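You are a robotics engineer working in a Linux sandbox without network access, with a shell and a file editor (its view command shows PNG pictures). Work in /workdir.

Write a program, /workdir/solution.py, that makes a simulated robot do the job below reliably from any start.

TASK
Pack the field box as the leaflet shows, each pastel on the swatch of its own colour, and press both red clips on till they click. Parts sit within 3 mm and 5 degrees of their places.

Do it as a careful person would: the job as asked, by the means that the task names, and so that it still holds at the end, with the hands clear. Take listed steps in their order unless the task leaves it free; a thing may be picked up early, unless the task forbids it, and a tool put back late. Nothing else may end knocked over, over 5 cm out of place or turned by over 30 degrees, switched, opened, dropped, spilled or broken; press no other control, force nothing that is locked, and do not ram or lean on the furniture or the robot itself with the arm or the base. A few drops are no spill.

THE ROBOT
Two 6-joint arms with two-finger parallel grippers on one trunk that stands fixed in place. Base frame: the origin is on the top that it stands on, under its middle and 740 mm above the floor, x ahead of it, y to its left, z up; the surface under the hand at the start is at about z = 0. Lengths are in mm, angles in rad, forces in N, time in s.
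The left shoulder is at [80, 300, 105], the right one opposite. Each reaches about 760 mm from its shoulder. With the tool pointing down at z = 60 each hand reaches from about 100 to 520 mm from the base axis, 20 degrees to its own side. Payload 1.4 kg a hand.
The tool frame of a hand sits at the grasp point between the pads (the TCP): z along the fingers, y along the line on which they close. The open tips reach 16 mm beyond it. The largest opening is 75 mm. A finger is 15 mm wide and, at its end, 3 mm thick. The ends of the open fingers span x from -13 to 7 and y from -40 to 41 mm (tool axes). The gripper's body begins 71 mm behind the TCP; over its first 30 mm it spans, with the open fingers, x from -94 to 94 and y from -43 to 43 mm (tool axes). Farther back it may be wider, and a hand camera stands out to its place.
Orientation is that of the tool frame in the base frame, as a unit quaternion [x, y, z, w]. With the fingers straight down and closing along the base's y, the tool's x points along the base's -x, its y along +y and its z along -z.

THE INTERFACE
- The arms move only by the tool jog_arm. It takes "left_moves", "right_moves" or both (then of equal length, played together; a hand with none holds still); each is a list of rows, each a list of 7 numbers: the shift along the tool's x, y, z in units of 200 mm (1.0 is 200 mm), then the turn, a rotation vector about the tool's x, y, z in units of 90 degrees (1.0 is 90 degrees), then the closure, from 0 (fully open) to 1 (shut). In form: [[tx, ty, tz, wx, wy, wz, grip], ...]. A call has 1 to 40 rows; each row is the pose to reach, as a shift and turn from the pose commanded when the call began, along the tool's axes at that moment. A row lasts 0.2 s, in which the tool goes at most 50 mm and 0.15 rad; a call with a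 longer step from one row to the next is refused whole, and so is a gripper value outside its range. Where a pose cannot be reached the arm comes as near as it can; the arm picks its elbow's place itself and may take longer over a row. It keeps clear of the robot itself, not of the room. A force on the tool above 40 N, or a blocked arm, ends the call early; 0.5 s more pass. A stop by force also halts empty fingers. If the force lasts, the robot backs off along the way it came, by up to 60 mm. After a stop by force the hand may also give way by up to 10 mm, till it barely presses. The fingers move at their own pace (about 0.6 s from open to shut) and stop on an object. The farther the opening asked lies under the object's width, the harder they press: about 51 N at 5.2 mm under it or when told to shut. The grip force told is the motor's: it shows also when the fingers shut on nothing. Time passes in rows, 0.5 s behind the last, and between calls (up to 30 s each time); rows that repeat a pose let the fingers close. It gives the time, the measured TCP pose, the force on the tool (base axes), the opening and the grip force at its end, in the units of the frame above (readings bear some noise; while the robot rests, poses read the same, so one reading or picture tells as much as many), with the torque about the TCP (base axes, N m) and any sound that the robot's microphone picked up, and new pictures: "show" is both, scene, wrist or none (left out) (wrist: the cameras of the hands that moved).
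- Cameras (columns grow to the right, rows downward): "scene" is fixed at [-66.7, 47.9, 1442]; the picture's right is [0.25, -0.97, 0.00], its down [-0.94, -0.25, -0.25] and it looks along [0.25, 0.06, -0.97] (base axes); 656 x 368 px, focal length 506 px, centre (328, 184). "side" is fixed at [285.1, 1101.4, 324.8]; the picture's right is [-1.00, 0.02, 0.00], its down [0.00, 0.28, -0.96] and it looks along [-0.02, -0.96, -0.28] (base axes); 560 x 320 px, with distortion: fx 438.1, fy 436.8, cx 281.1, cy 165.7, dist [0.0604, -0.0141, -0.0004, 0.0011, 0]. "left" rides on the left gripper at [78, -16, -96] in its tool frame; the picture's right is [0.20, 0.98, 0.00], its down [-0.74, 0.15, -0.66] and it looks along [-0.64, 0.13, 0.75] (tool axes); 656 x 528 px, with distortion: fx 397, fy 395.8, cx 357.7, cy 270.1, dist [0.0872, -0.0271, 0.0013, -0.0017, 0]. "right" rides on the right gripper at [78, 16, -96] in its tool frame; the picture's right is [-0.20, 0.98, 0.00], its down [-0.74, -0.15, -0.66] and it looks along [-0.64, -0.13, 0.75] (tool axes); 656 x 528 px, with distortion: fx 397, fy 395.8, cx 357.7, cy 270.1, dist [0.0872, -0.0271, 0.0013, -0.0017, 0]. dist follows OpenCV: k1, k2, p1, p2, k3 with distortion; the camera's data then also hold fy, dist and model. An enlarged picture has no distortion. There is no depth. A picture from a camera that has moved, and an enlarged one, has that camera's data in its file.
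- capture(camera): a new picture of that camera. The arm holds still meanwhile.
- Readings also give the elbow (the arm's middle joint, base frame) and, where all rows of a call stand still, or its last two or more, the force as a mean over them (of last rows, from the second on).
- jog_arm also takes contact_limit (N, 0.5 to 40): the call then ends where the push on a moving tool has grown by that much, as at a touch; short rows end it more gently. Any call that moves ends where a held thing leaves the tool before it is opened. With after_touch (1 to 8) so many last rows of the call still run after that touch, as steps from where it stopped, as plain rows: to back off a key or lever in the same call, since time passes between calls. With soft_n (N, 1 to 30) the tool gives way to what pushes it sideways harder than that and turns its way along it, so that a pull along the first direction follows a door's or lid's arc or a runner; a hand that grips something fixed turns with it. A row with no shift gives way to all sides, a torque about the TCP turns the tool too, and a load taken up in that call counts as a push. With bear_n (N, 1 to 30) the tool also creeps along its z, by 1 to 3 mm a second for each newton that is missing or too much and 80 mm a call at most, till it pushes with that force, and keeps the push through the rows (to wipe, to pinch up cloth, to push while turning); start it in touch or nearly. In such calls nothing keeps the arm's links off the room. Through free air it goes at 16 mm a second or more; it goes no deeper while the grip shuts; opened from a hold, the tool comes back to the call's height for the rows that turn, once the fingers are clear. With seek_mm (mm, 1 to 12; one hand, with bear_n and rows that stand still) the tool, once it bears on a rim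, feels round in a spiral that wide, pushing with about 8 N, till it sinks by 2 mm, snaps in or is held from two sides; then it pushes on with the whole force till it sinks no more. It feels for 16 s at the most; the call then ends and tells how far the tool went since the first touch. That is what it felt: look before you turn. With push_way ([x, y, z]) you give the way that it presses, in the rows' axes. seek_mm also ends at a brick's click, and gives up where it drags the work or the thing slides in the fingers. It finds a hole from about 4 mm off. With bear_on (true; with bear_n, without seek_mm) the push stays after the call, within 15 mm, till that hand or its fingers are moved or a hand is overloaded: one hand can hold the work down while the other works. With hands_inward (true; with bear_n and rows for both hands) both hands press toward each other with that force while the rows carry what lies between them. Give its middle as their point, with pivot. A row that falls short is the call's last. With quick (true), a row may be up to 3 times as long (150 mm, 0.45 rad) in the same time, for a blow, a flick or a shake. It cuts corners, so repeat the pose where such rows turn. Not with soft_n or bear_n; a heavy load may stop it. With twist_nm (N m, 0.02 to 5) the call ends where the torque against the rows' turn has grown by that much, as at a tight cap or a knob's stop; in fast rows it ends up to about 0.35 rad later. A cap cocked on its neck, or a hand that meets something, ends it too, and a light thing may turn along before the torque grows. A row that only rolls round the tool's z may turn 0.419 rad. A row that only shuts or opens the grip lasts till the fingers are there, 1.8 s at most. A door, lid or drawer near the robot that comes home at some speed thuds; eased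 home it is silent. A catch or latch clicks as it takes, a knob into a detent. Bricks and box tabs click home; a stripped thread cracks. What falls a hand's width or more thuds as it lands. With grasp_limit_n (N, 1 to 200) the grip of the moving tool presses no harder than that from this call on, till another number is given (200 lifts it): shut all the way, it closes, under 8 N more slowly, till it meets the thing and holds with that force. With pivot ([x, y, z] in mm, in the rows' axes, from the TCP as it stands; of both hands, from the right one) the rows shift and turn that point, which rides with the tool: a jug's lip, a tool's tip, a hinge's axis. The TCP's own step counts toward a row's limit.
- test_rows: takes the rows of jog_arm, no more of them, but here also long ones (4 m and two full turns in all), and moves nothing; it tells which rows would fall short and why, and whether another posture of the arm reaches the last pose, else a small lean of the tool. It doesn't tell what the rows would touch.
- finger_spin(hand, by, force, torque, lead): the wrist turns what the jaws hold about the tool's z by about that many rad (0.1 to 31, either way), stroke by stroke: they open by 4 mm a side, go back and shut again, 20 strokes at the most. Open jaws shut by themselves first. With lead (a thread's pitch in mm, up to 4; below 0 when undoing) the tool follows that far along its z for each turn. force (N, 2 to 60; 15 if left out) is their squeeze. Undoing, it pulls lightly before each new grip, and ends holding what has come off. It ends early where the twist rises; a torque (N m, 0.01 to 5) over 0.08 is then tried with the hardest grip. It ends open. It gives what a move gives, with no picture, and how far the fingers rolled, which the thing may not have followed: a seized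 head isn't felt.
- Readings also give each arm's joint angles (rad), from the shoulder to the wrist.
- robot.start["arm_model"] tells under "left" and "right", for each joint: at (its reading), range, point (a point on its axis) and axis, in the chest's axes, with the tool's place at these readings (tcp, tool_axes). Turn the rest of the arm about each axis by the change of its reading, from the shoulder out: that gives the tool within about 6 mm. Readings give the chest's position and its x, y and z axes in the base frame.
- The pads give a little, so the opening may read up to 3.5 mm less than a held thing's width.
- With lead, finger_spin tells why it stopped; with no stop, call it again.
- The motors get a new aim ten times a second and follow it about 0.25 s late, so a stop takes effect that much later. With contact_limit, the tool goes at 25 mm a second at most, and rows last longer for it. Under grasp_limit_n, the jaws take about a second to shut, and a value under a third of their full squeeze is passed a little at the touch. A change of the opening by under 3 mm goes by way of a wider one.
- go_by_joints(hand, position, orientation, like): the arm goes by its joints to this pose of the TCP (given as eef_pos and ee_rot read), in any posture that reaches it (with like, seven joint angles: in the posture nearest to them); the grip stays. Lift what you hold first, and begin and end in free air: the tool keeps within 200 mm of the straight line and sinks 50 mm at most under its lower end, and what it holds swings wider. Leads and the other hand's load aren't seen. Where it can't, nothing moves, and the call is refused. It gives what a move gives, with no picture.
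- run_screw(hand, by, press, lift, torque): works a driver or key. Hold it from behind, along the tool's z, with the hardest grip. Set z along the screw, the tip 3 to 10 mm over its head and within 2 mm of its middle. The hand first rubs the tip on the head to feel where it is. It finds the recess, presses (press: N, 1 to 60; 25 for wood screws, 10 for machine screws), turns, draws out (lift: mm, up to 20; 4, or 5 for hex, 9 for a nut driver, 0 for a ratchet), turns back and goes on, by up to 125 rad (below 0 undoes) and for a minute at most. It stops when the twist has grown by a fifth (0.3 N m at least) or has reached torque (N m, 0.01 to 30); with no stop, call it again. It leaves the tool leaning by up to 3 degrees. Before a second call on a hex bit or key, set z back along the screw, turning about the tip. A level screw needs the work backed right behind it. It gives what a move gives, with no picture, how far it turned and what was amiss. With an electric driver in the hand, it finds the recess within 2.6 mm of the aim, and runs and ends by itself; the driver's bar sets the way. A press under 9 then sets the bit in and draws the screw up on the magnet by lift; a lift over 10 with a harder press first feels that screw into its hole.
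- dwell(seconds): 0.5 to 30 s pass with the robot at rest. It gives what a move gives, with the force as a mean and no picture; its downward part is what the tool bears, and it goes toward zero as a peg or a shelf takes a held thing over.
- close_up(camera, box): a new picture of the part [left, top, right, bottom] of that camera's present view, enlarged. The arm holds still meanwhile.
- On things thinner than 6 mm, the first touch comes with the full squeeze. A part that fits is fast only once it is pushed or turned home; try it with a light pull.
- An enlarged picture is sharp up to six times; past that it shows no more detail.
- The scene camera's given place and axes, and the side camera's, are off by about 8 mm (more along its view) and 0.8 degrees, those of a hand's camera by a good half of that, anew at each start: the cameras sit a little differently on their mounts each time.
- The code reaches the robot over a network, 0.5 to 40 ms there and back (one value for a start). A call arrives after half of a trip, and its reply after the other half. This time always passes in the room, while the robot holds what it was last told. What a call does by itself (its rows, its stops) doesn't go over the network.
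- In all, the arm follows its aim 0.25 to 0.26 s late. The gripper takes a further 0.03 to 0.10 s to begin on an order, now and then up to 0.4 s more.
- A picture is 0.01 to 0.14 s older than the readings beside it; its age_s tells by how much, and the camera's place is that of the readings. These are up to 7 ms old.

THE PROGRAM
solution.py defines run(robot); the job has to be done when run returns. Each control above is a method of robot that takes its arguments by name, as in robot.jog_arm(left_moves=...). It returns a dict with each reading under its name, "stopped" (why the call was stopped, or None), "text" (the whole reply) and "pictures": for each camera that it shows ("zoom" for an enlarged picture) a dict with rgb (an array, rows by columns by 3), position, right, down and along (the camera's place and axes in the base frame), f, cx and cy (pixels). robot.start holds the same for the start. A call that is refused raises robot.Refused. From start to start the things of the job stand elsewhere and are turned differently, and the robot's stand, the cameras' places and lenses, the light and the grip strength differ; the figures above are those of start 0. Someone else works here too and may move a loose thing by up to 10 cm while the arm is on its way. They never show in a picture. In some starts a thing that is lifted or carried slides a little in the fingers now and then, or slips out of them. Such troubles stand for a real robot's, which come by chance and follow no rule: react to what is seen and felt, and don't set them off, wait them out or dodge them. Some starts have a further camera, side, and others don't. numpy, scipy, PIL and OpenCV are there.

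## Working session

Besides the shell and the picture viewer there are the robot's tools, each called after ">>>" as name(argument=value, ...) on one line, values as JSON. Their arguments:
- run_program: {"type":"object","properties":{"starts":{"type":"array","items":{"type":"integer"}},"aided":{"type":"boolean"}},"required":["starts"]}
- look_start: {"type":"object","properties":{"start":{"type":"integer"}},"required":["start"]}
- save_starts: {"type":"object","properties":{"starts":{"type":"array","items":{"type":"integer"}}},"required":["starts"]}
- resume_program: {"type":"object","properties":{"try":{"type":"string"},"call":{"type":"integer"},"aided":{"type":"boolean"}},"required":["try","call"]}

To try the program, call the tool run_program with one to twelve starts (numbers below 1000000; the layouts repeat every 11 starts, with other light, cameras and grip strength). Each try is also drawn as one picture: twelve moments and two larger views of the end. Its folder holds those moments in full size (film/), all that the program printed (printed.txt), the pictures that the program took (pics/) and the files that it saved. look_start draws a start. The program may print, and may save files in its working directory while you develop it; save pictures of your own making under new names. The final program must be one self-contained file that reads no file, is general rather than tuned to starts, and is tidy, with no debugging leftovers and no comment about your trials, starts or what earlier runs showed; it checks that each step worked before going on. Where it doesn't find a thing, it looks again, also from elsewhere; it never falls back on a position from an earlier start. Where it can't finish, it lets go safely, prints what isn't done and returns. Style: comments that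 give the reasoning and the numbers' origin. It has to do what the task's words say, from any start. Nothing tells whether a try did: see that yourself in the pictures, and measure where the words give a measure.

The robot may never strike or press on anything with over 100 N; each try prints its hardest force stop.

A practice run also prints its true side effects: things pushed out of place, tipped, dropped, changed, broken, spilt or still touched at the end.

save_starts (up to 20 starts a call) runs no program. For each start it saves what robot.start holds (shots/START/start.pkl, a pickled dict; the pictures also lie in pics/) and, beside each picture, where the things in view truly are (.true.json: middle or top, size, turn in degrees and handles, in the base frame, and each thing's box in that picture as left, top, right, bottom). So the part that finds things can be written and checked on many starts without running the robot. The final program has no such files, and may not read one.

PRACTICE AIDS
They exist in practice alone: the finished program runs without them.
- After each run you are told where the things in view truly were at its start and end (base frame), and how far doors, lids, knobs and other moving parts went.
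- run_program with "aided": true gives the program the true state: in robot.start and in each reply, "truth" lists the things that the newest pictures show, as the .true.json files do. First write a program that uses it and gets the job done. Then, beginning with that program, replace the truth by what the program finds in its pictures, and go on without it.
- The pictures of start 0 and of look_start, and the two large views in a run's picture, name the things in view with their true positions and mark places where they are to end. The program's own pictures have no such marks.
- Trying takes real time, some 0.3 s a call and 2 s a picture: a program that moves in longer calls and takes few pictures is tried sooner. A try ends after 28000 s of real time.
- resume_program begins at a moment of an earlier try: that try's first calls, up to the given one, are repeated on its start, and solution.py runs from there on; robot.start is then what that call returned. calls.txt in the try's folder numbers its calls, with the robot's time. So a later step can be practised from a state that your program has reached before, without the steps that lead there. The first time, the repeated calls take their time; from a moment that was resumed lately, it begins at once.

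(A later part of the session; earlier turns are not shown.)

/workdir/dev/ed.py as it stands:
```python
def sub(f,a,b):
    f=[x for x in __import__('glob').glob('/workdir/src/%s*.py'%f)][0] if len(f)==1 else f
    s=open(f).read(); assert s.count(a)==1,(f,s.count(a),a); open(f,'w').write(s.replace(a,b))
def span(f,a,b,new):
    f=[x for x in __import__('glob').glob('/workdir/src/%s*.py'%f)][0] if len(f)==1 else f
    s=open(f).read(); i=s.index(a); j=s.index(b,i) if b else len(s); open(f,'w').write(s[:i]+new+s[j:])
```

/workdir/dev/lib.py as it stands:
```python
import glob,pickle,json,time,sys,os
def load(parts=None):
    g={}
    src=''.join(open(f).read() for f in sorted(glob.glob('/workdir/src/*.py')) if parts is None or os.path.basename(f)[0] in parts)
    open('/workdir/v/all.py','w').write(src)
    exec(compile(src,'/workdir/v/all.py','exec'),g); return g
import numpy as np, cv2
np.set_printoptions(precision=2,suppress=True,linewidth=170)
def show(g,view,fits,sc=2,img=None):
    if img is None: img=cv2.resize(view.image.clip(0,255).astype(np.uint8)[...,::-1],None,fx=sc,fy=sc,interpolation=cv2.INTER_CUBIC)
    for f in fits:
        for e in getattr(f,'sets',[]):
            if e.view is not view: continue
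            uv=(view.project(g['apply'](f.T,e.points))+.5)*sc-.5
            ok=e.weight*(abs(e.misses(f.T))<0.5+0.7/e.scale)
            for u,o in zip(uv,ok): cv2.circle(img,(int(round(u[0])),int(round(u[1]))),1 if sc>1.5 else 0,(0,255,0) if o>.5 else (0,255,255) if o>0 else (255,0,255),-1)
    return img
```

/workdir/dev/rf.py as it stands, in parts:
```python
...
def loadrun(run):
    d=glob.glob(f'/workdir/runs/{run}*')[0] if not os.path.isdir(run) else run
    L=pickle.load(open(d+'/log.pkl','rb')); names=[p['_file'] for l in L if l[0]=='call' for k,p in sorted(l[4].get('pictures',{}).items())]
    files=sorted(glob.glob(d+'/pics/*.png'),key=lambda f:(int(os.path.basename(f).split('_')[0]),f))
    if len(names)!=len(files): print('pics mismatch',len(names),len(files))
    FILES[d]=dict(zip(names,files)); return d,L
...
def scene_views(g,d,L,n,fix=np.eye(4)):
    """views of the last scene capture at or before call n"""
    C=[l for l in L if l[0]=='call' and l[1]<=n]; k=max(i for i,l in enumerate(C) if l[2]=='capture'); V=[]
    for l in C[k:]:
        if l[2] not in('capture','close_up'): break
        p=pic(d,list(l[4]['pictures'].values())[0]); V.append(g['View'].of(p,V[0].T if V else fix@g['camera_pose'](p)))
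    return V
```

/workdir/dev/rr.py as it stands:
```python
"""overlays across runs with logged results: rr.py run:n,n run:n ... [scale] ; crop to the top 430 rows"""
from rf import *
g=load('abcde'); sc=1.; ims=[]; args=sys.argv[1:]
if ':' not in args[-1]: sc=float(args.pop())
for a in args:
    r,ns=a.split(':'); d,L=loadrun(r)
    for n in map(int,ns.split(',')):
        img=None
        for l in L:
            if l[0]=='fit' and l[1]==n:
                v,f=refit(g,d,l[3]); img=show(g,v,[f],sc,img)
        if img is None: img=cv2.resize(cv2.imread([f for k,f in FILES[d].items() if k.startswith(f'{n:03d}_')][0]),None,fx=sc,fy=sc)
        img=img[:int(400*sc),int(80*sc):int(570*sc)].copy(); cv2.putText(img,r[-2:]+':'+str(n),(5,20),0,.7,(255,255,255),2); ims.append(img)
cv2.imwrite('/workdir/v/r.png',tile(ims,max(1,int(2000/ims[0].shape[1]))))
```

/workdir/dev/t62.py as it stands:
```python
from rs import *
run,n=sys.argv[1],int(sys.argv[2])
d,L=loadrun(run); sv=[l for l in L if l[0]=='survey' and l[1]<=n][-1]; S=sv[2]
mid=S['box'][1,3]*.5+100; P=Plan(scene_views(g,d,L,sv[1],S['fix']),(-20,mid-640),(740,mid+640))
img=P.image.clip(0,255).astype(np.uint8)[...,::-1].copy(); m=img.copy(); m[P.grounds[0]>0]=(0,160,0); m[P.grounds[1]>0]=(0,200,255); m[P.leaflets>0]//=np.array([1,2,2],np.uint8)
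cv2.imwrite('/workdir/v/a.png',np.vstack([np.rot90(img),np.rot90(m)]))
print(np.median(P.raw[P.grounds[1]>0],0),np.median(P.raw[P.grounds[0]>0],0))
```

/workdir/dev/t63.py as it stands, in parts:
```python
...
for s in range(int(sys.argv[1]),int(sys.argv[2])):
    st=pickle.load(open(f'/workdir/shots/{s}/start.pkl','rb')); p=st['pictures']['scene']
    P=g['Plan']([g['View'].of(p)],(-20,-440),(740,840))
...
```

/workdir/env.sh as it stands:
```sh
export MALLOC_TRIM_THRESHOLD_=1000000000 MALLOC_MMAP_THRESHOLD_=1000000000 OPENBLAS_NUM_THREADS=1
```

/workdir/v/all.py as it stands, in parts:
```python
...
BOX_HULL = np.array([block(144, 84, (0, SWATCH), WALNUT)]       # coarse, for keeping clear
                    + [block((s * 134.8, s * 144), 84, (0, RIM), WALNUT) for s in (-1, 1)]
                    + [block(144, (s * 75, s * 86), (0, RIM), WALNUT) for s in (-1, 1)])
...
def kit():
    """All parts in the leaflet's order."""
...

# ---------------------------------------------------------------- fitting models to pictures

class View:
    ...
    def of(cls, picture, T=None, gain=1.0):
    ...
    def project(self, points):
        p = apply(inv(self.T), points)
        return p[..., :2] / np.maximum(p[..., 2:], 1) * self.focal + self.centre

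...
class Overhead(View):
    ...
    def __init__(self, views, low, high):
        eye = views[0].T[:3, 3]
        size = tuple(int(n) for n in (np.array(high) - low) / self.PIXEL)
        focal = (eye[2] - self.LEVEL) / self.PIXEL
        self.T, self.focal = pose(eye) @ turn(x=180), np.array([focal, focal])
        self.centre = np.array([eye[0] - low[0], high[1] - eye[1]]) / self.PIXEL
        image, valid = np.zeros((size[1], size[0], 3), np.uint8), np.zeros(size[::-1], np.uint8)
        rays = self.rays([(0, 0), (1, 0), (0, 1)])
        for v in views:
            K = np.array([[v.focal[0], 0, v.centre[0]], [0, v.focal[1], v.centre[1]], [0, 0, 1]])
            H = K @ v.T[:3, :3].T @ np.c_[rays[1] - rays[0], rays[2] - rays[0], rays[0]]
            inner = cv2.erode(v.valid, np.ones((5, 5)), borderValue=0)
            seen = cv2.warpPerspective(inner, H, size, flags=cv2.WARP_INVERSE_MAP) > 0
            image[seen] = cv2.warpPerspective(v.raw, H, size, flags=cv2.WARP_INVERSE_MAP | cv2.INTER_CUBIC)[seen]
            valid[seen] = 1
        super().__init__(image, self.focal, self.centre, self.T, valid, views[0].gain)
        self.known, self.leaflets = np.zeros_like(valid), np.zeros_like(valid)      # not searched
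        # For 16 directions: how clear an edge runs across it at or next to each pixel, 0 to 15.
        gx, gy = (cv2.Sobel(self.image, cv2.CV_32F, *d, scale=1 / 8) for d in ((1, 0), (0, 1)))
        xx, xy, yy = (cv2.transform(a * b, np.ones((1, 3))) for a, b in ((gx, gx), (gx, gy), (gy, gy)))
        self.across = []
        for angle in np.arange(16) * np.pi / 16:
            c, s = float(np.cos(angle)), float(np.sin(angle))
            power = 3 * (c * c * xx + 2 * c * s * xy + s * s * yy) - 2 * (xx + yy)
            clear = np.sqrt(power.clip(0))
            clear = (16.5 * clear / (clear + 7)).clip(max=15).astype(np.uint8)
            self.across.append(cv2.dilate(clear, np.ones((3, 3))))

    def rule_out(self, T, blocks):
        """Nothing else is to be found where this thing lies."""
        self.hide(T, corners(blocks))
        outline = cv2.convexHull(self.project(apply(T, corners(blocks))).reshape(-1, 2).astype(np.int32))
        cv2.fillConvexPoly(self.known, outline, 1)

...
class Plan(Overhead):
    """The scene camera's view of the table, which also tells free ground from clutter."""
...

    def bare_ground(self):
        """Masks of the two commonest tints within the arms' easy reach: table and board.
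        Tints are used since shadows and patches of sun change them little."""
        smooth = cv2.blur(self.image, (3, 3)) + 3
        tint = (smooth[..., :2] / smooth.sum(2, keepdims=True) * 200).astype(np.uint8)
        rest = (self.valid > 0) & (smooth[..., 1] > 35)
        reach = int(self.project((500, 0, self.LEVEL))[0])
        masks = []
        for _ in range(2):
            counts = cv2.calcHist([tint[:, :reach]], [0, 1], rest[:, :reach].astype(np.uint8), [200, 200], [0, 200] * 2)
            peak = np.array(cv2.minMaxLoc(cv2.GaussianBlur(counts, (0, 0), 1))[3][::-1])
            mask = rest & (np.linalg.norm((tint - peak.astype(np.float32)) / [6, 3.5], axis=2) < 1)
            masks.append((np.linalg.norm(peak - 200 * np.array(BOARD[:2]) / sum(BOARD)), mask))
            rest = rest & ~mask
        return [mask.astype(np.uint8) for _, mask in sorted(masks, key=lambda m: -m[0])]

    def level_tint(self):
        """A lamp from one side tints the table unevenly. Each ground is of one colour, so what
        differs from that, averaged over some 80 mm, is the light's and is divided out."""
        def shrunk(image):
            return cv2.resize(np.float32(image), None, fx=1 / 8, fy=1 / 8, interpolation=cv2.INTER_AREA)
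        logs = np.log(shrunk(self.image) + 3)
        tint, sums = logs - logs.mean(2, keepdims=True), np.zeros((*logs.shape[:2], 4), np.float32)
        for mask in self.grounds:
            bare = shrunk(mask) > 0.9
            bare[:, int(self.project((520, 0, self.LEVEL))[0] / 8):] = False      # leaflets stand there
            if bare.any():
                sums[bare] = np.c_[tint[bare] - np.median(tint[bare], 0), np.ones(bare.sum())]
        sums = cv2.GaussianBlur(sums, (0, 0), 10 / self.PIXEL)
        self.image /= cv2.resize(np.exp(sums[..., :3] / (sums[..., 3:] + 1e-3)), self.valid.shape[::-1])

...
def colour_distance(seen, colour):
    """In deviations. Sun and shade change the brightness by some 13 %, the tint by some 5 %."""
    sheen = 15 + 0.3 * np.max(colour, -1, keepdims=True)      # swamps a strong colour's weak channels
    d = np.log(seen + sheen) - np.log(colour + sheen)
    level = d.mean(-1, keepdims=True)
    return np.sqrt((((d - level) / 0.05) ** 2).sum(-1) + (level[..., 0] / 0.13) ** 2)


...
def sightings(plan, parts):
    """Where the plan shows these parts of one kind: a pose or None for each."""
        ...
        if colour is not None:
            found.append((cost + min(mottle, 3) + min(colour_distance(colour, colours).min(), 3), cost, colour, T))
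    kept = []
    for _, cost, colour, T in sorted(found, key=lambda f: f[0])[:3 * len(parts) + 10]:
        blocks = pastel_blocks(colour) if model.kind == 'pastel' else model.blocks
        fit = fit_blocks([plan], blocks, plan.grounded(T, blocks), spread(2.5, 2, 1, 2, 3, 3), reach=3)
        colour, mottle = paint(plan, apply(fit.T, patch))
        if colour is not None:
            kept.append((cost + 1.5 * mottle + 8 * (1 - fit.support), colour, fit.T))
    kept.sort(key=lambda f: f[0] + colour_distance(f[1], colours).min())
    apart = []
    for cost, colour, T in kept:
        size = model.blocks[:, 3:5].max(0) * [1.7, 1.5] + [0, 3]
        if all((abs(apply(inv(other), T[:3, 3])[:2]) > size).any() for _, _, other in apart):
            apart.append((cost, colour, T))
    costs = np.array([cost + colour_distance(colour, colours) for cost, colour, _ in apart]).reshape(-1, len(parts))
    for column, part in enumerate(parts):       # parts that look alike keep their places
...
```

View /workdir/v/b.png

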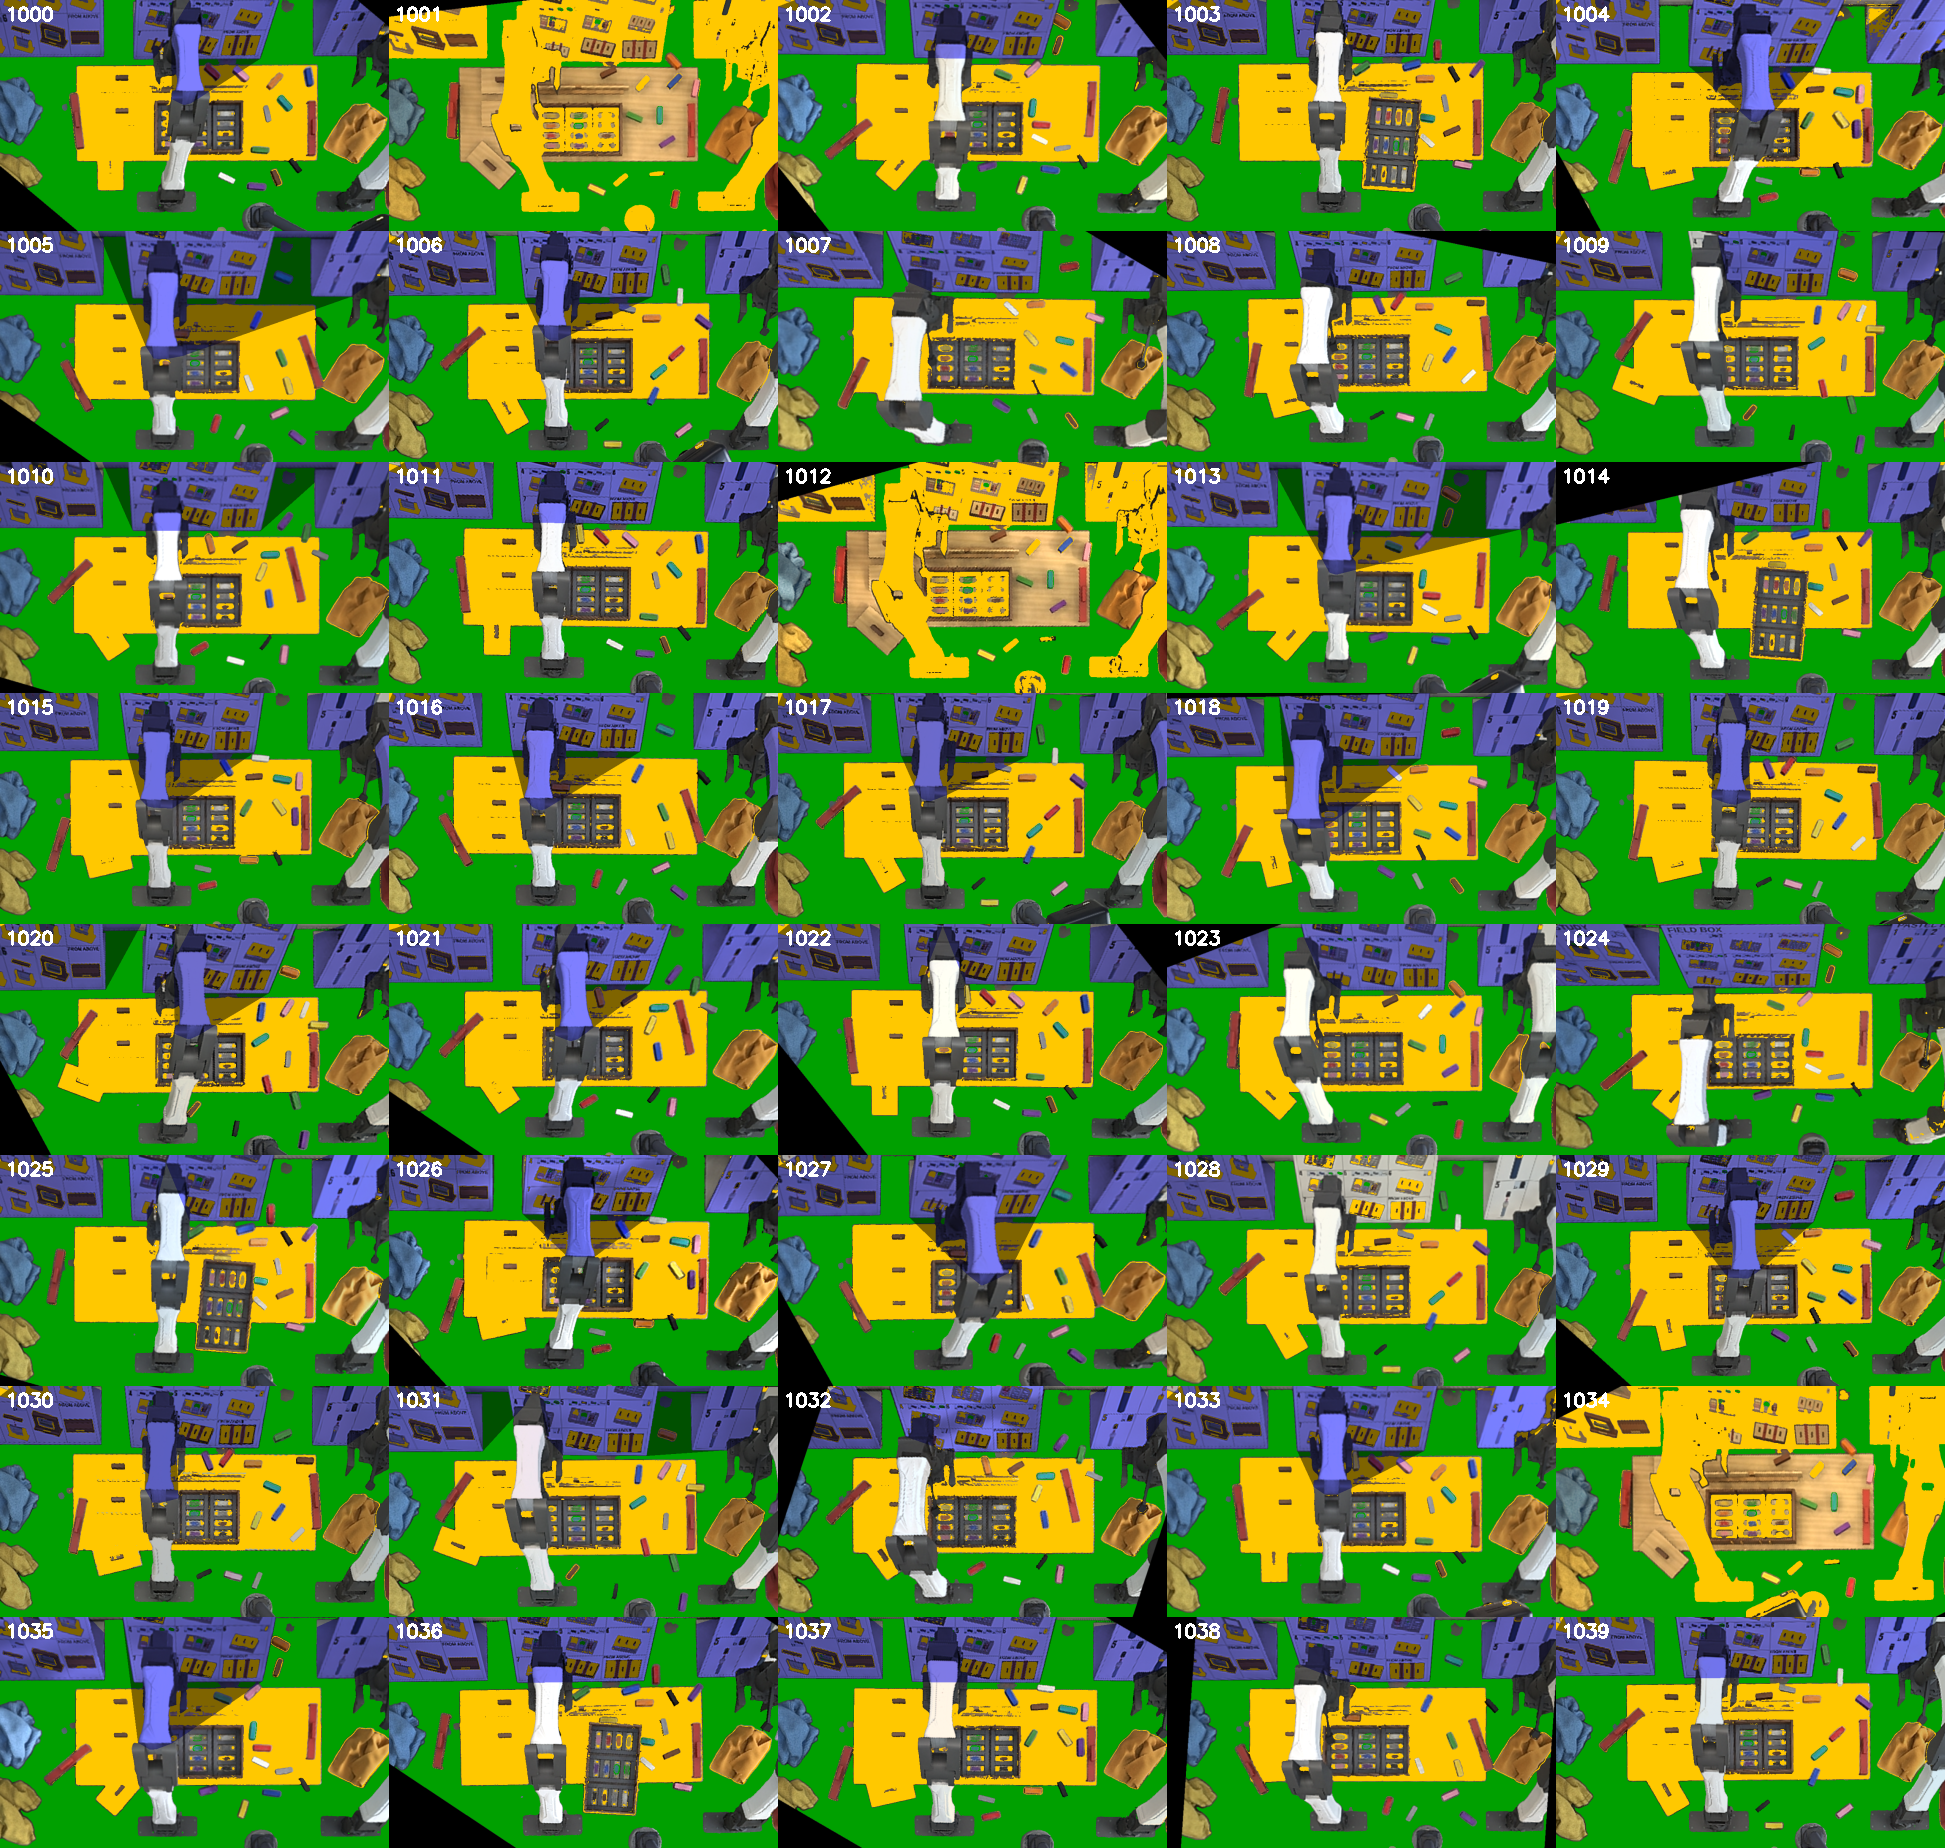

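```bash
cd /workdir; . ./env.sh; PYTHONPATH=dev python3 - <<'E'
from ed import *
span('d','    def bare_ground(self):','    def level_tint(self):','''    def bare_ground(self):
        """Masks of table and board, by their tints, which shadows change little. They are among
        the three commonest within the arms' easy reach, with the grey of robot and foam; the
        board's is the least blue of those that are not far rarer than the second."""
        smooth = cv2.blur(self.image, (3, 3)) + 3
        tint = (smooth[..., :2] / smooth.sum(2, keepdims=True) * 200).astype(np.uint8)
        rest = (self.valid > 0) & (smooth[..., 1] > 35)
        reach = int(self.project((500, 0, self.LEVEL))[0])
        kinds = []
        for _ in range(3):
            counts = cv2.calcHist([tint[:, :reach]], [0, 1], rest[:, :reach].astype(np.uint8), [200, 200], [0, 200] * 2)
            peak = np.array(cv2.minMaxLoc(cv2.GaussianBlur(counts, (0, 0), 1))[3][::-1])
            mask = rest & (np.linalg.norm((tint - peak.astype(np.float32)) / [6, 3.5], axis=2) < 1)
            kinds.append((mask[:, :reach].sum(), peak.sum(), mask.astype(np.uint8)))
            rest = rest & ~mask
        kinds.sort(key=lambda k: -k[0])
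        board = max((k for k in kinds if k[0] >= 0.4 * kinds[1][0]), key=lambda k: k[1])
        return [next(k for k in kinds if k is not board)[2], board[2]]

''')
E
cd dev; cat > t64.py <<'E'
from rf import *
g=load('abcd'); src=open('/workdir/v/all.py').read().replace("        board = max((k for","        self.K=[(int(k[0]/1000),int(k[1])) for k in kinds]\n        board = max((k for"); g={}; exec(src,g)
out=[]
for s in list(range(1000,1040)):
    st=pickle.load(open(f'/workdir/shots/{s}/start.pkl','rb')); p=st['pictures']['scene']
    P=g['Plan']([g['View'].of(p)],(-20,-440),(740,840)); out.append(f"{s}{P.K}")
for r in sorted(glob.glob('/workdir/runs/026*')+glob.glob('/workdir/runs/019*')):
    d,L=loadrun(r); svs=[l for l in L if l[0]=='survey']
    for sv in (svs[1],svs[-1]):
        S=sv[2]; mid=S['box'][1,3]*.5+100; P=g['Plan'](scene_views(g,d,L,sv[1],S['fix']),(-20,mid-640),(740,mid+640)); out.append(f"{r[-2:]}:{sv[1]}{P.K}")
print(' '.join(out).replace(', ',','))
E
python3 t64.py
```

```text
1000[(169,135),(99,146),(63,132)] 1001[(175,135),(88,133),(87,147)] 1002[(176,131),(102,144),(68,132)] 1003[(175,133),(99,145),(81,133)] 1004[(169,136),(105,147),(62,134)] 1005[(164,133),(103,146),(73,132)] 1006[(161,132),(106,145),(76,131)] 1007[(173,134),(89,132),(86,146)] 1008[(179,135),(89,147),(77,133)] 1009[(173,133),(97,144),(71,130)] 1010[(164,134),(115,146),(72,133)] 1011[(174,135),(101,148),(72,134)] 1012[(169,136),(91,133),(89,147)] 1013[(158,131),(108,144),(77,129)] 1014[(165,129),(101,142),(88,129)] 1015[(174,135),(102,146),(77,132)] 1016[(180,134),(94,146),(80,132)] 1017[(164,133),(102,144),(84,130)] 1018[(173,131),(98,142),(84,129)] 1019[(170,134),(107,145),(73,133)] 1020[(169,131),(106,142),(68,129)] 1021[(168,135),(101,147),(63,133)] 1022[(163,131),(100,143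),(67,131)] 1023[(163,129),(99,141),(95,128)] 1024[(164,136),(100,147),(72,133)] 1025[(163,135),(102,147),(72,131)] 1026[(170,136),(103,148),(58,134)] 1027[(174,133),(98,145),(67,131)] 1028[(164,133),(107,143),(78,131)] 1029[(165,134),(105,146),(69,132)] 1030[(173,136),(102,146),(77,133)] 1031[(170,133),(101,146),(84,132)] 1032[(159,137),(92,149),(81,135)] 1033[(164,135),(105,147),(76,133)] 1034[(162,133),(98,132),(89,145)] 1035[(168,135),(105,148),(74,133)] 1036[(144,137),(101,149),(78,135)] 1037[(163,128),(108,140),(73,127)] 1038[(163,133),(88,145),(82,131)] 1039[(175,135),(100,147),(75,133)] 22:34[(173,135),(120,147),(57,132)] 22:34[(173,135),(120,147),(57,132)] 23:41[(174,132),(113,145),(45,130)] 23:368[(179,132),(140,145),(28,131)] 24:40[(175,134),(119,146),(49,132)] 24:320[(175,135),(125,146),(44,132)] 25:38[(186,132),(121,144),(45,129)] 25:120[(187,132),(123,144),(43,129)] 26:37[(169,135),(110,147),(63,132)] 26:399[(173,135),(134,147),(44,132)] 27:40[(170,131),(115,143),(50,129)] 27:431[(173,131),(118,143),(45,129)] 28:41[(183,135),(107,147),(49,133)] 28:78[(181,135),(109,147),(46,133)] 29:41[(176,130),(114,142),(59,129)] 29:41[(176,130),(114,142),(59,129)] 30:37[(178,131),(117,143),(56,128)] 30:37[(178,131),(117,143),(56,128)] 31:40[(171,133),(115,145),(39,130)] 31:40[(171,133),(115,145),(39,130)] 32:40[(181,136),(117,147),(53,134)] 32:40[(181,136),(117,147),(53,134)] 33:34[(180,129),(120,142),(51,127)] 33:359[(188,129),(143,141),(31,128)] 34:40[(185,133),(113,145),(45,130)] 34:580[(194,133),(138,145),(27,131)] 35:37[(172,134),(124,144),(46,129)] 35:516[(173,134),(153,145),(27,129)] 36:38[(170,137),(118,148),(56,134)] 36:410[(179,137),(141,148),(37,134)] 37:33[(178,137),(111,149),(58,135)] 37:341[(183,137),(139,149),(38,135)] 38:35[(179,138),(115,150),(57,136)] 38:600[(177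,138),(116,149),(57,136)] 39:40[(180,129),(112,141),(53,128)] 39:1645[(187,129),(136,142),(32,128)] 40:39[(181,136),(113,148),(52,134)] 40:327[(190,136),(136,148),(33,134)] 41:43[(180,132),(116,143),(46,129)] 41:555[(189,132),(139,143),(27,129)] 42:40[(169,131),(112,143),(51,128)] 42:359[(178,131),(134,143),(31,130)] 43:38[(166,132),(114,145),(59,131)] 43:280[(147,132),(145,145),(47,130)] 44:39[(179,139),(119,151),(50,137)] 44:719[(187,139),(144,151),(31,138)]
```

```bash
cd /workdir; . ./env.sh; cd dev; cat > t65.py <<'E'
from rf import *
g=load(); globals().update({k:v for k,v in g.items() if k[0]!='_'})
lsa=g['linear_sum_assignment']; C=[]
def spy(c):
    r,k=lsa(c); spare=np.delete(c,r,0); C.append((c[r,k].max(),(spare.min(0)[k]-c[r,k]).min())); return r,k
g['linear_sum_assignment']=spy
for r in sorted(sum([glob.glob(f'/workdir/runs/{a}*') for a in sys.argv[1:]],[])):
    d,L=loadrun(r); svs=[l for l in L if l[0]=='survey']; sv=svs[1]; S=sv[2]
    mid=S['box'][1,3]*.5+100; P=Plan(scene_views(g,d,L,sv[1],S['fix']),(-20,mid-640),(740,mid+640)); P.rule_out(S['box'],BOX_HULL)
    old={n:T for n,T,_ in S['parts']}; parts=kit(); C.clear(); out=[]
    for kind in ('cover','clip','divider','pastel'):
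        ps=[p for p in parts if p.kind==kind]
        for p,T in zip(ps,sightings(P,ps)):
            if T is not None: P.rule_out(T,p.blocks)
            olds=[old[q.name] for q in (ps if kind!='pastel' else [p]) if old[q.name] is not None]
            if T is None: out.append(p.name+' unseen'+('' if olds else '(old too)'))
            elif not olds or min(np.linalg.norm(o[:3,3]-T[:3,3]) for o in olds)>4: out.append(f'{p.name} now {T[:3,3].round()}')
    print(r[-2:],' '.join('%.1f/%.1f'%c for c in C),out,flush=True)
E
(python3 t65.py 019 > /tmp/a.txt &  python3 t65.py 026 > /tmp/b.txt; wait); cat /tmp/a.txt /tmp/b.txt
```

```text
22 3.8/7.2 5.8/5.2 2.8/4.0 3.3/6.4 []
23 3.0/8.0 5.2/5.8 3.2/2.2 3.4/7.6 []
24 2.5/8.5 3.5/7.5 2.7/4.4 6.8/4.2 []
25 3.0/8.0 3.5/7.5 2.0/6.9 5.3/5.7 []
26 5.2/5.8 9.6/1.4 6.0/1.8 9.9/0.1 ['grey pastel now [ 344. -194.    3.]']
27 2.6/8.4 3.6/7.4 2.4/4.3 4.8/6.2 []
28 2.8/8.2 5.3/5.7 2.9/3.5 3.3/7.7 []
29 2.6/8.4 4.9/6.1 2.6/4.9 3.1/7.9 []
30 3.3/7.7 4.9/6.1 2.8/3.9 4.1/6.9 []
31 2.7/8.3 5.6/5.4 3.3/2.5 3.3/7.7 []
32 2.7/8.3 4.7/6.3 2.2/4.0 3.0/6.5 []
33 4.0/7.0 3.9/7.1 2.1/7.5 4.3/6.7 []
34 2.9/8.1 5.5/5.5 2.4/6.9 6.3/4.7 []
35 3.0/8.0 9.7/1.3 3.6/4.9 7.2/3.8 ['clip 2 now [ 290. -174.    6.]', 'divider 2 now [434. 111.   8.]', 'orange pastel now [451.  -9.   8.]', 'yellow pastel now [396. 110.   8.]', 'blue pastel now [495.  34.   6.]', 'brown pastel now [282. -94.   8.]', 'grey pastel now [370. -72.   8.]']
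36 3.2/7.8 7.0/4.0 2.7/5.5 3.9/7.1 []
37 3.6/7.4 4.5/6.5 2.9/3.9 4.9/6.1 []
38 4.2/6.8 4.4/6.6 2.4/4.6 4.1/6.9 []
39 2.5/8.5 6.0/5.0 2.7/2.9 3.8/7.2 []
40 3.2/7.8 8.2/2.8 2.9/4.8 3.9/6.9 []
41 3.0/8.0 5.3/5.7 3.1/4.4 3.3/7.7 []
42 2.5/8.5 3.8/7.2 2.7/3.7 3.4/7.4 []
43 3.2/7.8 6.0/5.0 2.5/5.2 3.1/7.7 []
44 4.6/6.4 6.6/4.4 3.5/4.9 6.1/4.9 []
```

```bash
cd /workdir; . ./env.sh; cd dev; python3 t62.py 019_start26 37; grep -E "CHOOSE (grey|clip)|HUNT" ../runs/019_start26/trace.txt | cut -c1-100
```

```text
[187. 161. 120.] [ 91. 109.  96.]
[257] CHOOSE grey pastel left at [85. 53.  0.] side 0 pitch 0 cost 1.8 open 31 room 3.6
[331] CHOOSE clip 1 left at [244. 593.   2.] side 90 pitch 10 cost 0.7 open 64 room 55.8
[349] CHOOSE clip 2 right at [ 317. -184.    7.] side 90 pitch 0 cost 0.0 open 64 room 18.4
[360] CHOOSE clip 2 right at [ 160. -215.    0.] side 90 pitch 0 cost 0.0 open 64 room 4.4
[371] CHOOSE clip 2 right at [ 160. -215.    0.] side 90 pitch 0 cost 0.0 open 64 room 4.4
[382] CHOOSE clip 2 right at [ 160. -215.    0.] side 90 pitch 0 cost 0.0 open 64 room 4.4
[400] CHOOSE clip 2 right at [ 166. -214.    0.] side 90 pitch 0 cost 0.0 open 64 room 6.0
[415] CHOOSE clip 2 left at [160. 145.   0.] side 90 pitch 0 cost 0.0 open 64 room 19.3
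```

View /workdir/v/a.png

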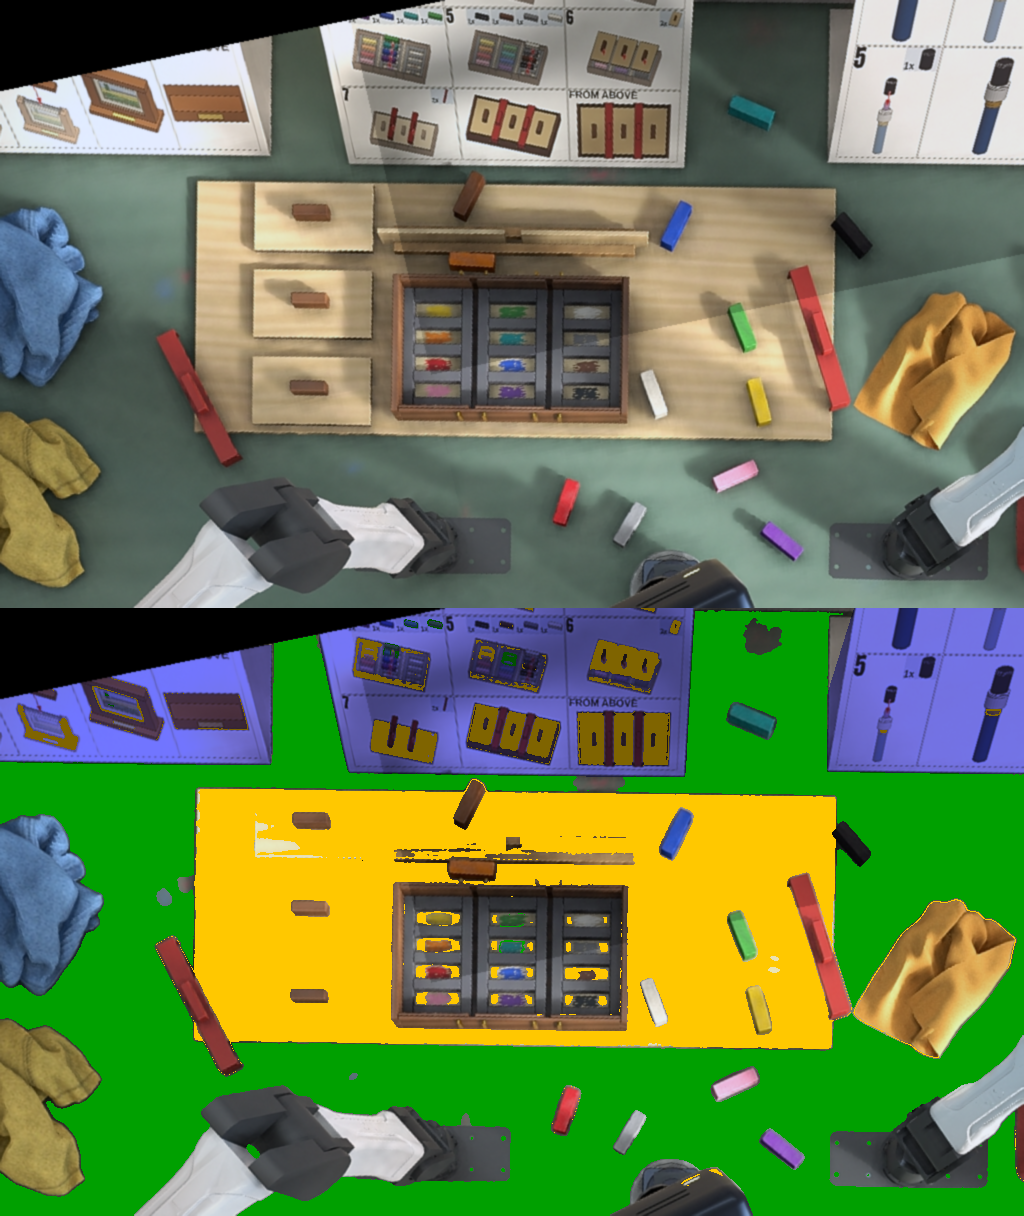

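```bash
cd /workdir; . ./env.sh; PYTHONPATH=dev python3 - <<'E'
from ed import *
sub('d','''            image[seen] = cv2.warpPerspective(v.raw, H, size, flags=cv2.WARP_INVERSE_MAP | cv2.INTER_CUBIC)[seen]
            valid[seen] = 1
''','''            patch = cv2.warpPerspective(v.raw, H, size, flags=cv2.WARP_INVERSE_MAP | cv2.INTER_CUBIC)[seen]
            if valid[seen].any():       # exposures differ, which would leave seams
                patch = patch * np.median(((image[seen] + 1.0) / (patch + 1.0))[valid[seen] > 0], 0)
            image[seen], valid[seen] = patch.round().clip(0, 255), 1
''')
E
cd dev; cat > t66.py <<'E'
from rf import *
load(); src=open('/workdir/v/all.py').read().replace("            kept.append((cost + 1.5","            DBG.append((fit.T[:3,3].round(),round(cost,1),round(mottle,1),round(fit.support,2),colour.round(),colour_distance(colour,colours).min().round(1),parts[colour_distance(colour,colours).argmin()].name,round(cost+1.5*mottle+8*(1-fit.support)+colour_distance(colour,colours).min(),1)))\n            kept.append((cost + 1.5"); g={'DBG':[]}; exec(src,g); globals().update({k:v for k,v in g.items() if k[0]!='_'})
d,L=loadrun(sys.argv[1]); sv=[l for l in L if l[0]=='survey'][1]; S=sv[2]
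mid=S['box'][1,3]*.5+100; P=Plan(scene_views(g,d,L,sv[1],S['fix']),(-20,mid-640),(740,mid+640)); P.rule_out(S['box'],BOX_HULL); parts=kit()
for kind in ('cover','clip','divider','pastel'):
    ps=[p for p in parts if p.kind==kind]; DBG.clear()
    for p,T in zip(ps,sightings(P,ps)):
        if T is not None: P.rule_out(T,p.blocks)
    if kind in sys.argv[2:]:
        seen=[]
        for x in sorted(DBG,key=lambda x:x[-1]):
            if all(np.linalg.norm(x[0]-y)>12 for y in seen) and len(seen)<len(ps)+2: seen.append(x[0]); print(*x)
E
python3 t66.py 019_start26 clip pastel; python3 t66.py 026_start35 clip;  python3 t66.py 026_start40 clip
```

```text
[ 317. -184.    6.] 1.1 0.6 0.76 [196.  77.  72.] 1.4 clip 1 5.3
[244. 593.   2.] 1.4 1.1 0.84 [129.  52.  50.] 1.1 clip 1 5.4
[ 300. -285.    0.] 3.1 1.2 0.17 [144. 104.  51.] 5.8 clip 1 17.4
[431. 297.   8.] 2.3 3.8 0.49 [102.  85.  61.] 6.6 clip 1 18.6
[ 605. -100.    0.] 0.8 0.6 0.99 [ 37. 129. 133.] 0.9 teal pastel 2.8
[ 238. -109.    8.] 0.9 0.6 0.95 [199. 172.  48.] 0.7 yellow pastel 2.9
[  65. -139.    0.] 0.8 0.6 0.99 [141.  85. 191.] 1.2 purple pastel 3.0
[458.  -6.   8.] 0.6 0.7 0.94 [ 59. 100. 225.] 1.1 blue pastel 3.1
[331. -88.   8.] 1.0 0.4 0.98 [ 96. 179.  91.] 1.4 green pastel 3.1
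[ 449. -226.    2.] 1.7 0.8 0.95 [35. 34. 37.] 0.9 black pastel 4.2
[248.  21.   8.] 0.8 1.7 0.97 [206. 204. 194.] 0.7 white pastel 4.3
[497. 254.   6.] 1.6 1.6 0.95 [102.  68.  50.] 0.4 brown pastel 4.8
[413. 250.   8.] 2.3 0.9 1.0 [158.  89.  39.] 1.4 orange pastel 5.1
[147. -80.   0.] 0.3 1.2 0.72 [218. 170. 201.] 1.7 pink pastel 6.0
[114. 132.   0.] 0.7 2.3 0.76 [202.  55.  63.] 0.5 red pastel 6.6
[236.  17.   7.] 3.4 1.4 0.63 [214. 211. 198.] 0.7 white pastel 9.2
[85. 53.  0.] 0.5 4.6 0.87 [152. 156. 161.] 0.8 grey pastel 9.3
[ 330. -194.    3.] 3.3 0.7 0.82 [196. 170. 136.] 3.6 white pastel 9.4
[345. 660.   0.] 1.6 0.6 0.85 [134.  56.  52.] 1.0 clip 1 4.7
[ 290. -174.    5.] 1.0 4.7 0.91 [163.  62.  61.] 0.5 clip 1 9.3
[398. 509.   8.] 3.2 0.4 0.3 [174. 156. 119.] 7.5 clip 1 16.9
[412. 386.   7.] 2.9 0.7 0.3 [177. 158. 123.] 7.5 clip 1 17.1
[ 354. -195.    5.] 1.3 2.4 0.87 [151.  58.  55.] 0.3 clip 1 6.3
[285. 581.   5.] 1.1 2.1 0.71 [141.  65.  64.] 1.7 clip 1 8.2
[215. 299.   3.] 3.0 1.4 0.8 [175. 156. 122.] 7.5 clip 1 14.2
[423. 385.   7.] 2.9 1.0 0.54 [170. 149. 117.] 7.3 clip 1 15.2
```

```bash
cd /workdir; . ./env.sh; cd dev; python3 rr.py 026_start41:59,60 026_start38:51,52 1.0; cat ../src/c_fit.py | sed -n 60,253p
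```

```text
def sample(image, pixels, mode=cv2.INTER_LINEAR):
    """The image's values at any array of pixels; 0 outside of it."""
    pixels = np.asarray(pixels, np.float32)
    shape = pixels.shape[:-1] + image.shape[2:]
    if not pixels.size:
        return np.zeros(shape, image.dtype)
    rows = pixels.reshape(-1, pixels.shape[-2] if pixels.ndim > 2 else 1, 2)
    return cv2.remap(image, rows, None, mode).reshape(shape)


def cast(blocks, eye, points):
    """For the rays from the eye through the points: the block hit first (-1: none), and
    the colour seen there, with upright faces at 0.6 of a top face's brightness."""
    d = points - eye
    slope = (1 / np.where(abs(d) < 1e-9, 1e-9, d)).T
    depth, which, top = np.full(len(d), np.inf), np.full(len(d), -1), np.zeros(len(d), bool)
    for k, b in enumerate(blocks):
        low, high = (b[:3] - eye)[:, None] * slope, (b[3:6] - eye)[:, None] * slope
        near = np.minimum(low, high)
        enter = near.max(0)
        hit = (enter <= np.maximum(low, high).min(0)) & (enter > 0) & (enter < depth)
        depth[hit], which[hit], top[hit] = enter[hit], k, near[2, hit] == enter[hit]
    return which, blocks[which, 6:9] * np.where(top, 1, 0.6)[:, None]


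def likeness(seen, colour):
    """1 where a colour seen could be this one, shaded or with some glare; toward 0 where not."""
    colour = np.asarray(colour, np.float32)
    hue, tint = (c - c.mean(-1, keepdims=True) for c in (seen, colour))
    level = (seen.mean(-1) + 10) / (colour.mean(-1) + 10)
    shade = level.clip(0.4, 1.4)
    size = np.linalg.norm(tint, axis=-1)
    share = ((hue * tint).sum(-1) / (size ** 2 + 1)).clip(0.55 * shade.clip(max=1), 1.3 * shade)
    off = np.linalg.norm(hue - share[..., None] * tint, axis=-1)
    allowed = 4 + shade * (0.09 * colour.mean(-1) + 0.14 * size)
    return 1 / (1 + (off / allowed) ** 4 + (np.log(level / shade) / 0.35) ** 2)


class Edges:
    """Points on the edges of a model that a view should show, with the colours on both sides."""

    def __init__(self, view, T, points, along, outward, inner, outer):
        keep = view.sees(apply(T, points + outward)) & view.sees(apply(T, points - outward))
        self.view = view
        self.points, self.along, self.outward = points[keep], along[keep], outward[keep]
        self.inner, self.outer = inner[keep], outer[keep]       # outer is nan where not known

    @classmethod
    def of_blocks(cls, view, T, blocks, others=None):
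        """The blocks' edges every 3 mm; `others` hide and back them but are not fitted."""
        eye = apply(inv(T), view.T[:3, 3])
        rows = []
        for k, b in enumerate(blocks):
            for axis in range(3):
                half = (b[3 + axis] - b[axis]) / 2 - b[9] - 1
                count = int(half / 1.5)
                steps = ((np.arange(count) + 0.5) / max(count, 1) * 2 - 1) * half
                rows.append(grid([k], [axis], [-1, 1], [-1, 1], steps))
        k, axis, s1, s2, step = np.vstack(rows).T
        k, axis = k.astype(int), axis.astype(int)
        b, along = blocks[k], np.eye(3)[axis]
        n1, n2 = np.eye(3)[(axis + 1) % 3] * s1[:, None], np.eye(3)[(axis + 2) % 3] * s2[:, None]
        radius = b[:, 9:]
        core = (b[:, :3] + b[:, 3:6]) / 2 + along * step[:, None]
        core += ((b[:, 3:6] - b[:, :3]) / 2 - radius) * (n1 + n2)
        front1, front2 = (((eye - core) * n).sum(1, keepdims=True) > radius for n in (n1, n2))
        outward = unit(np.cross(along, eye - core))
        outward *= np.sign((outward * np.where(front1, n2, n1)).sum(1, keepdims=True))
        # A rounded edge shows at its middle between two faces in view, else at its outline.
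        points = core + radius * np.where(front1 & front2, (n1 + n2) / np.sqrt(2), outward)
        keep = (front1 | front2)[:, 0]
        keep[keep] = view.sees(apply(T, points[keep]))
        k, points, along, outward, radius = (a[keep] for a in (k, points, along, outward, radius))

        scene = blocks if others is None else np.vstack([blocks, others])
        pixel = np.linalg.norm(points - eye, axis=1, keepdims=True) / view.focal[0]
        keep = cast(scene, eye, points - outward * 0.05)[0] == k
        points, along, outward, radius, pixel = (a[keep] for a in (points, along, outward, radius, pixel))
        inner = cast(scene, eye, points - outward * 1.6 * pixel)[1]
        behind, outer = cast(scene, eye, points + outward * (1.6 * pixel + 0.42 * radius))
        keep = (behind < 0) | (np.linalg.norm(outer - inner, axis=1) > 20)
        outer[behind < 0] = np.nan
        return cls(view, T, *(a[keep] for a in (points, along, outward, inner, outer)))

    def scan(self, T, reach):
        """Rate the places up to `reach` mm to both sides of each point as its edge (0 to 1)."""
        view, R = self.view, T[:3, :3]
        points = apply(T, self.points)
        self.at = view.project(points)
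        tangent = unit(view.project(points + 0.1 * self.along @ R.T) - self.at)
        self.normal = tangent[:, ::-1] * [-1, 1]
        rate = ((view.project(points + 0.1 * self.outward @ R.T) - self.at) * self.normal).sum(1)
        self.normal *= np.sign(rate)[:, None]
        self.scale = abs(rate) * 10                                     # pixels per mm
        n = int(2 * reach * np.median(self.scale)) + 2
        self.offsets = np.arange(-n, n + 1) / 2                         # half-pixel steps
        line = self.at[:, None] + np.arange(-n - 5, n + 6)[:, None] / 2 * self.normal[:, None]
        seen = sum(view.colours(line + a * tangent[:, None]) for a in (-1.5, 0, 1.5)) / 3
        step = seen[:, 7:-3] - seen[:, 3:-7]
        known = ~np.isnan(self.outer[:, 0])
        self.strength = np.empty(step.shape[:2], np.float32)
        # Between two known colours the step must go the right way; against an unknown
        # background, the inner side must have the part's colour and the outer rather not.
        change = (self.outer - self.inner)[known]
        full = np.linalg.norm(change, axis=1, keepdims=True).clip(40, 110) * 0.3
        self.strength[known] = (step[known] * unit(change)[:, None]).sum(2).clip(0) / full
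        like = likeness(seen[~known], self.inner[~known, None])
        self.strength[~known] = (np.linalg.norm(step[~known], axis=2) / 18
                                 * like[:, :-10] * (1 - 0.5 * like[:, 10:]))
        inside = sample(view.valid, line, cv2.INTER_NEAREST)
        self.strength *= inside[:, :-10] * inside[:, 10:]

    def match(self, T, reach):
        """The plane through the camera and the best edge near each point, and a weight."""
        self.scan(T, reach)
        s, index = self.strength, np.arange(len(self.at))
        peak = (s[:, 1:-1] >= s[:, :-2]) & (s[:, 1:-1] > s[:, 2:])
        near = np.exp(-(self.offsets[1:-1] / (reach * self.scale[:, None] + 1)) ** 2)
        merit = peak * s[:, 1:-1].clip(max=1.5) * near
        k = merit.argmax(1) + 1
        before, best, after = s[index, k - 1], s[index, k], s[index, k + 1]
        offset = self.offsets[k] + ((before - after) / (before - 2 * best + after - 1e-9) / 4).clip(-1, 1)
        rays = self.view.rays(self.at + offset[:, None] * self.normal)
        self.planes = unit(np.cross(rays, self.along @ T[:3, :3].T))
        self.weight = (merit.max(1) > 0) * ((best - 0.2) / 0.6).clip(0, 1)

    def misses(self, T):
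        return ((apply(T, self.points) - self.view.T[:3, 3]) * self.planes).sum(1)


class Fit:
    """The pose T of a model that best explains the edges in some views, near a guess.

    `edges` gives the model's Edges for a view and a pose. `doubt` holds the standard deviations
    of the guess in the model's own axes. `support` is the share of the edges that were found
    where they should be; `sure` is the inverse covariance that the views alone give.
    """

    def __init__(self, views, edges, guess, doubt, start=None, reach=4.0, normal=2):
        self.T = guess if start is None else start
        self.support, self.count, self.sure = 0.0, 0, np.zeros((6, 6))
        for stage, width in enumerate([reach * 0.7 ** k for k in range(9) if reach * 0.7 ** k > 1] + [0.8]):
            if stage % 3 == 0:
                self.sets = [e for e in (edges(v, self.T) for v in views) if len(e.points) > 3]
                if not self.sets:
                    return
                if stage == 0 and start is None:
                    self.T = self.search(doubt, normal)
            for e in self.sets:
                e.match(self.T, width)
            for _ in range(3):
                self.improve(guess, doubt, width / 2)
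        found = np.concatenate([e.weight * (abs(e.misses(self.T)) < 0.5 + 0.7 / e.scale) for e in self.sets])
        self.support, self.count = found.mean(), len(found)

    def search(self, doubt, normal):
        """Try all shifts and turns within 2.5 deviations in the plane across one of the model's
        axes: the ground's plane for a part that lies, the pads' plane for one that is held."""
        e = self.sets[0]
        lever = np.r_[1, 1, 1, np.linalg.norm(np.cross(e.points[:, None], np.eye(3)), axis=2).max(0)]
        ways = [(normal + 1) % 3, (normal + 2) % 3, normal + 3]
        span = 2.5 * (doubt * lever)[ways]
        pitch = max(1.0, span.max() / 9)
        tries = grid(*(np.arange(-(s // pitch), s // pitch + 1) * pitch for s in span)) / lever[ways]
        e.scan(self.T, np.hypot(*span[:2]) + span[2] / 2)
        pick = slice(None, None, len(e.points) // 300 + 1)
        width = int(pitch * np.median(e.scale)) * 2 + 1
        merit = cv2.blur(cv2.dilate(e.strength[pick].clip(max=1), np.ones((1, width))), (width, 1))
        rates = np.c_[e.outward, np.cross(e.points, e.outward)][:, ways] * e.scale[:, None] * 2
        columns = (tries @ rates[pick].T + len(e.offsets) / 2).astype(int).clip(0, len(e.offsets) - 1)
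        score = merit[np.arange(len(merit)), columns].mean(1)
        step = np.zeros(6)
        step[ways] = tries[(score - 0.004 * ((tries / doubt[ways]) ** 2).sum(1)).argmax()]
        return self.T @ nudge(step)

    def improve(self, guess, doubt, tolerance):
        """One robust Gauss-Newton step. A point counts as good to 0.7 mm, although it is found
        far more finely, because neighbours share the model's errors."""
        self.sure, pull = np.zeros((6, 6)), np.zeros(6)
        for e in self.sets:
            miss, normals = e.misses(self.T), e.planes @ self.T[:3, :3]
            J = np.c_[normals, np.cross(e.points, normals)]
            weight = e.weight / (1 + (miss / tolerance) ** 2) / 0.7 ** 2
            self.sure += J.T @ (J * weight[:, None])
            pull -= J.T @ (weight * miss)
        pull += gap(self.T, guess) / doubt ** 2
        self.T = self.T @ nudge(np.linalg.solve(self.sure + np.diag(doubt ** -2.0), pull))


def fit_blocks(views, blocks, guess, doubt, others=None, **options):
    return Fit(views, lambda v, T: Edges.of_blocks(v, T, blocks, others), guess, doubt, **options)
```

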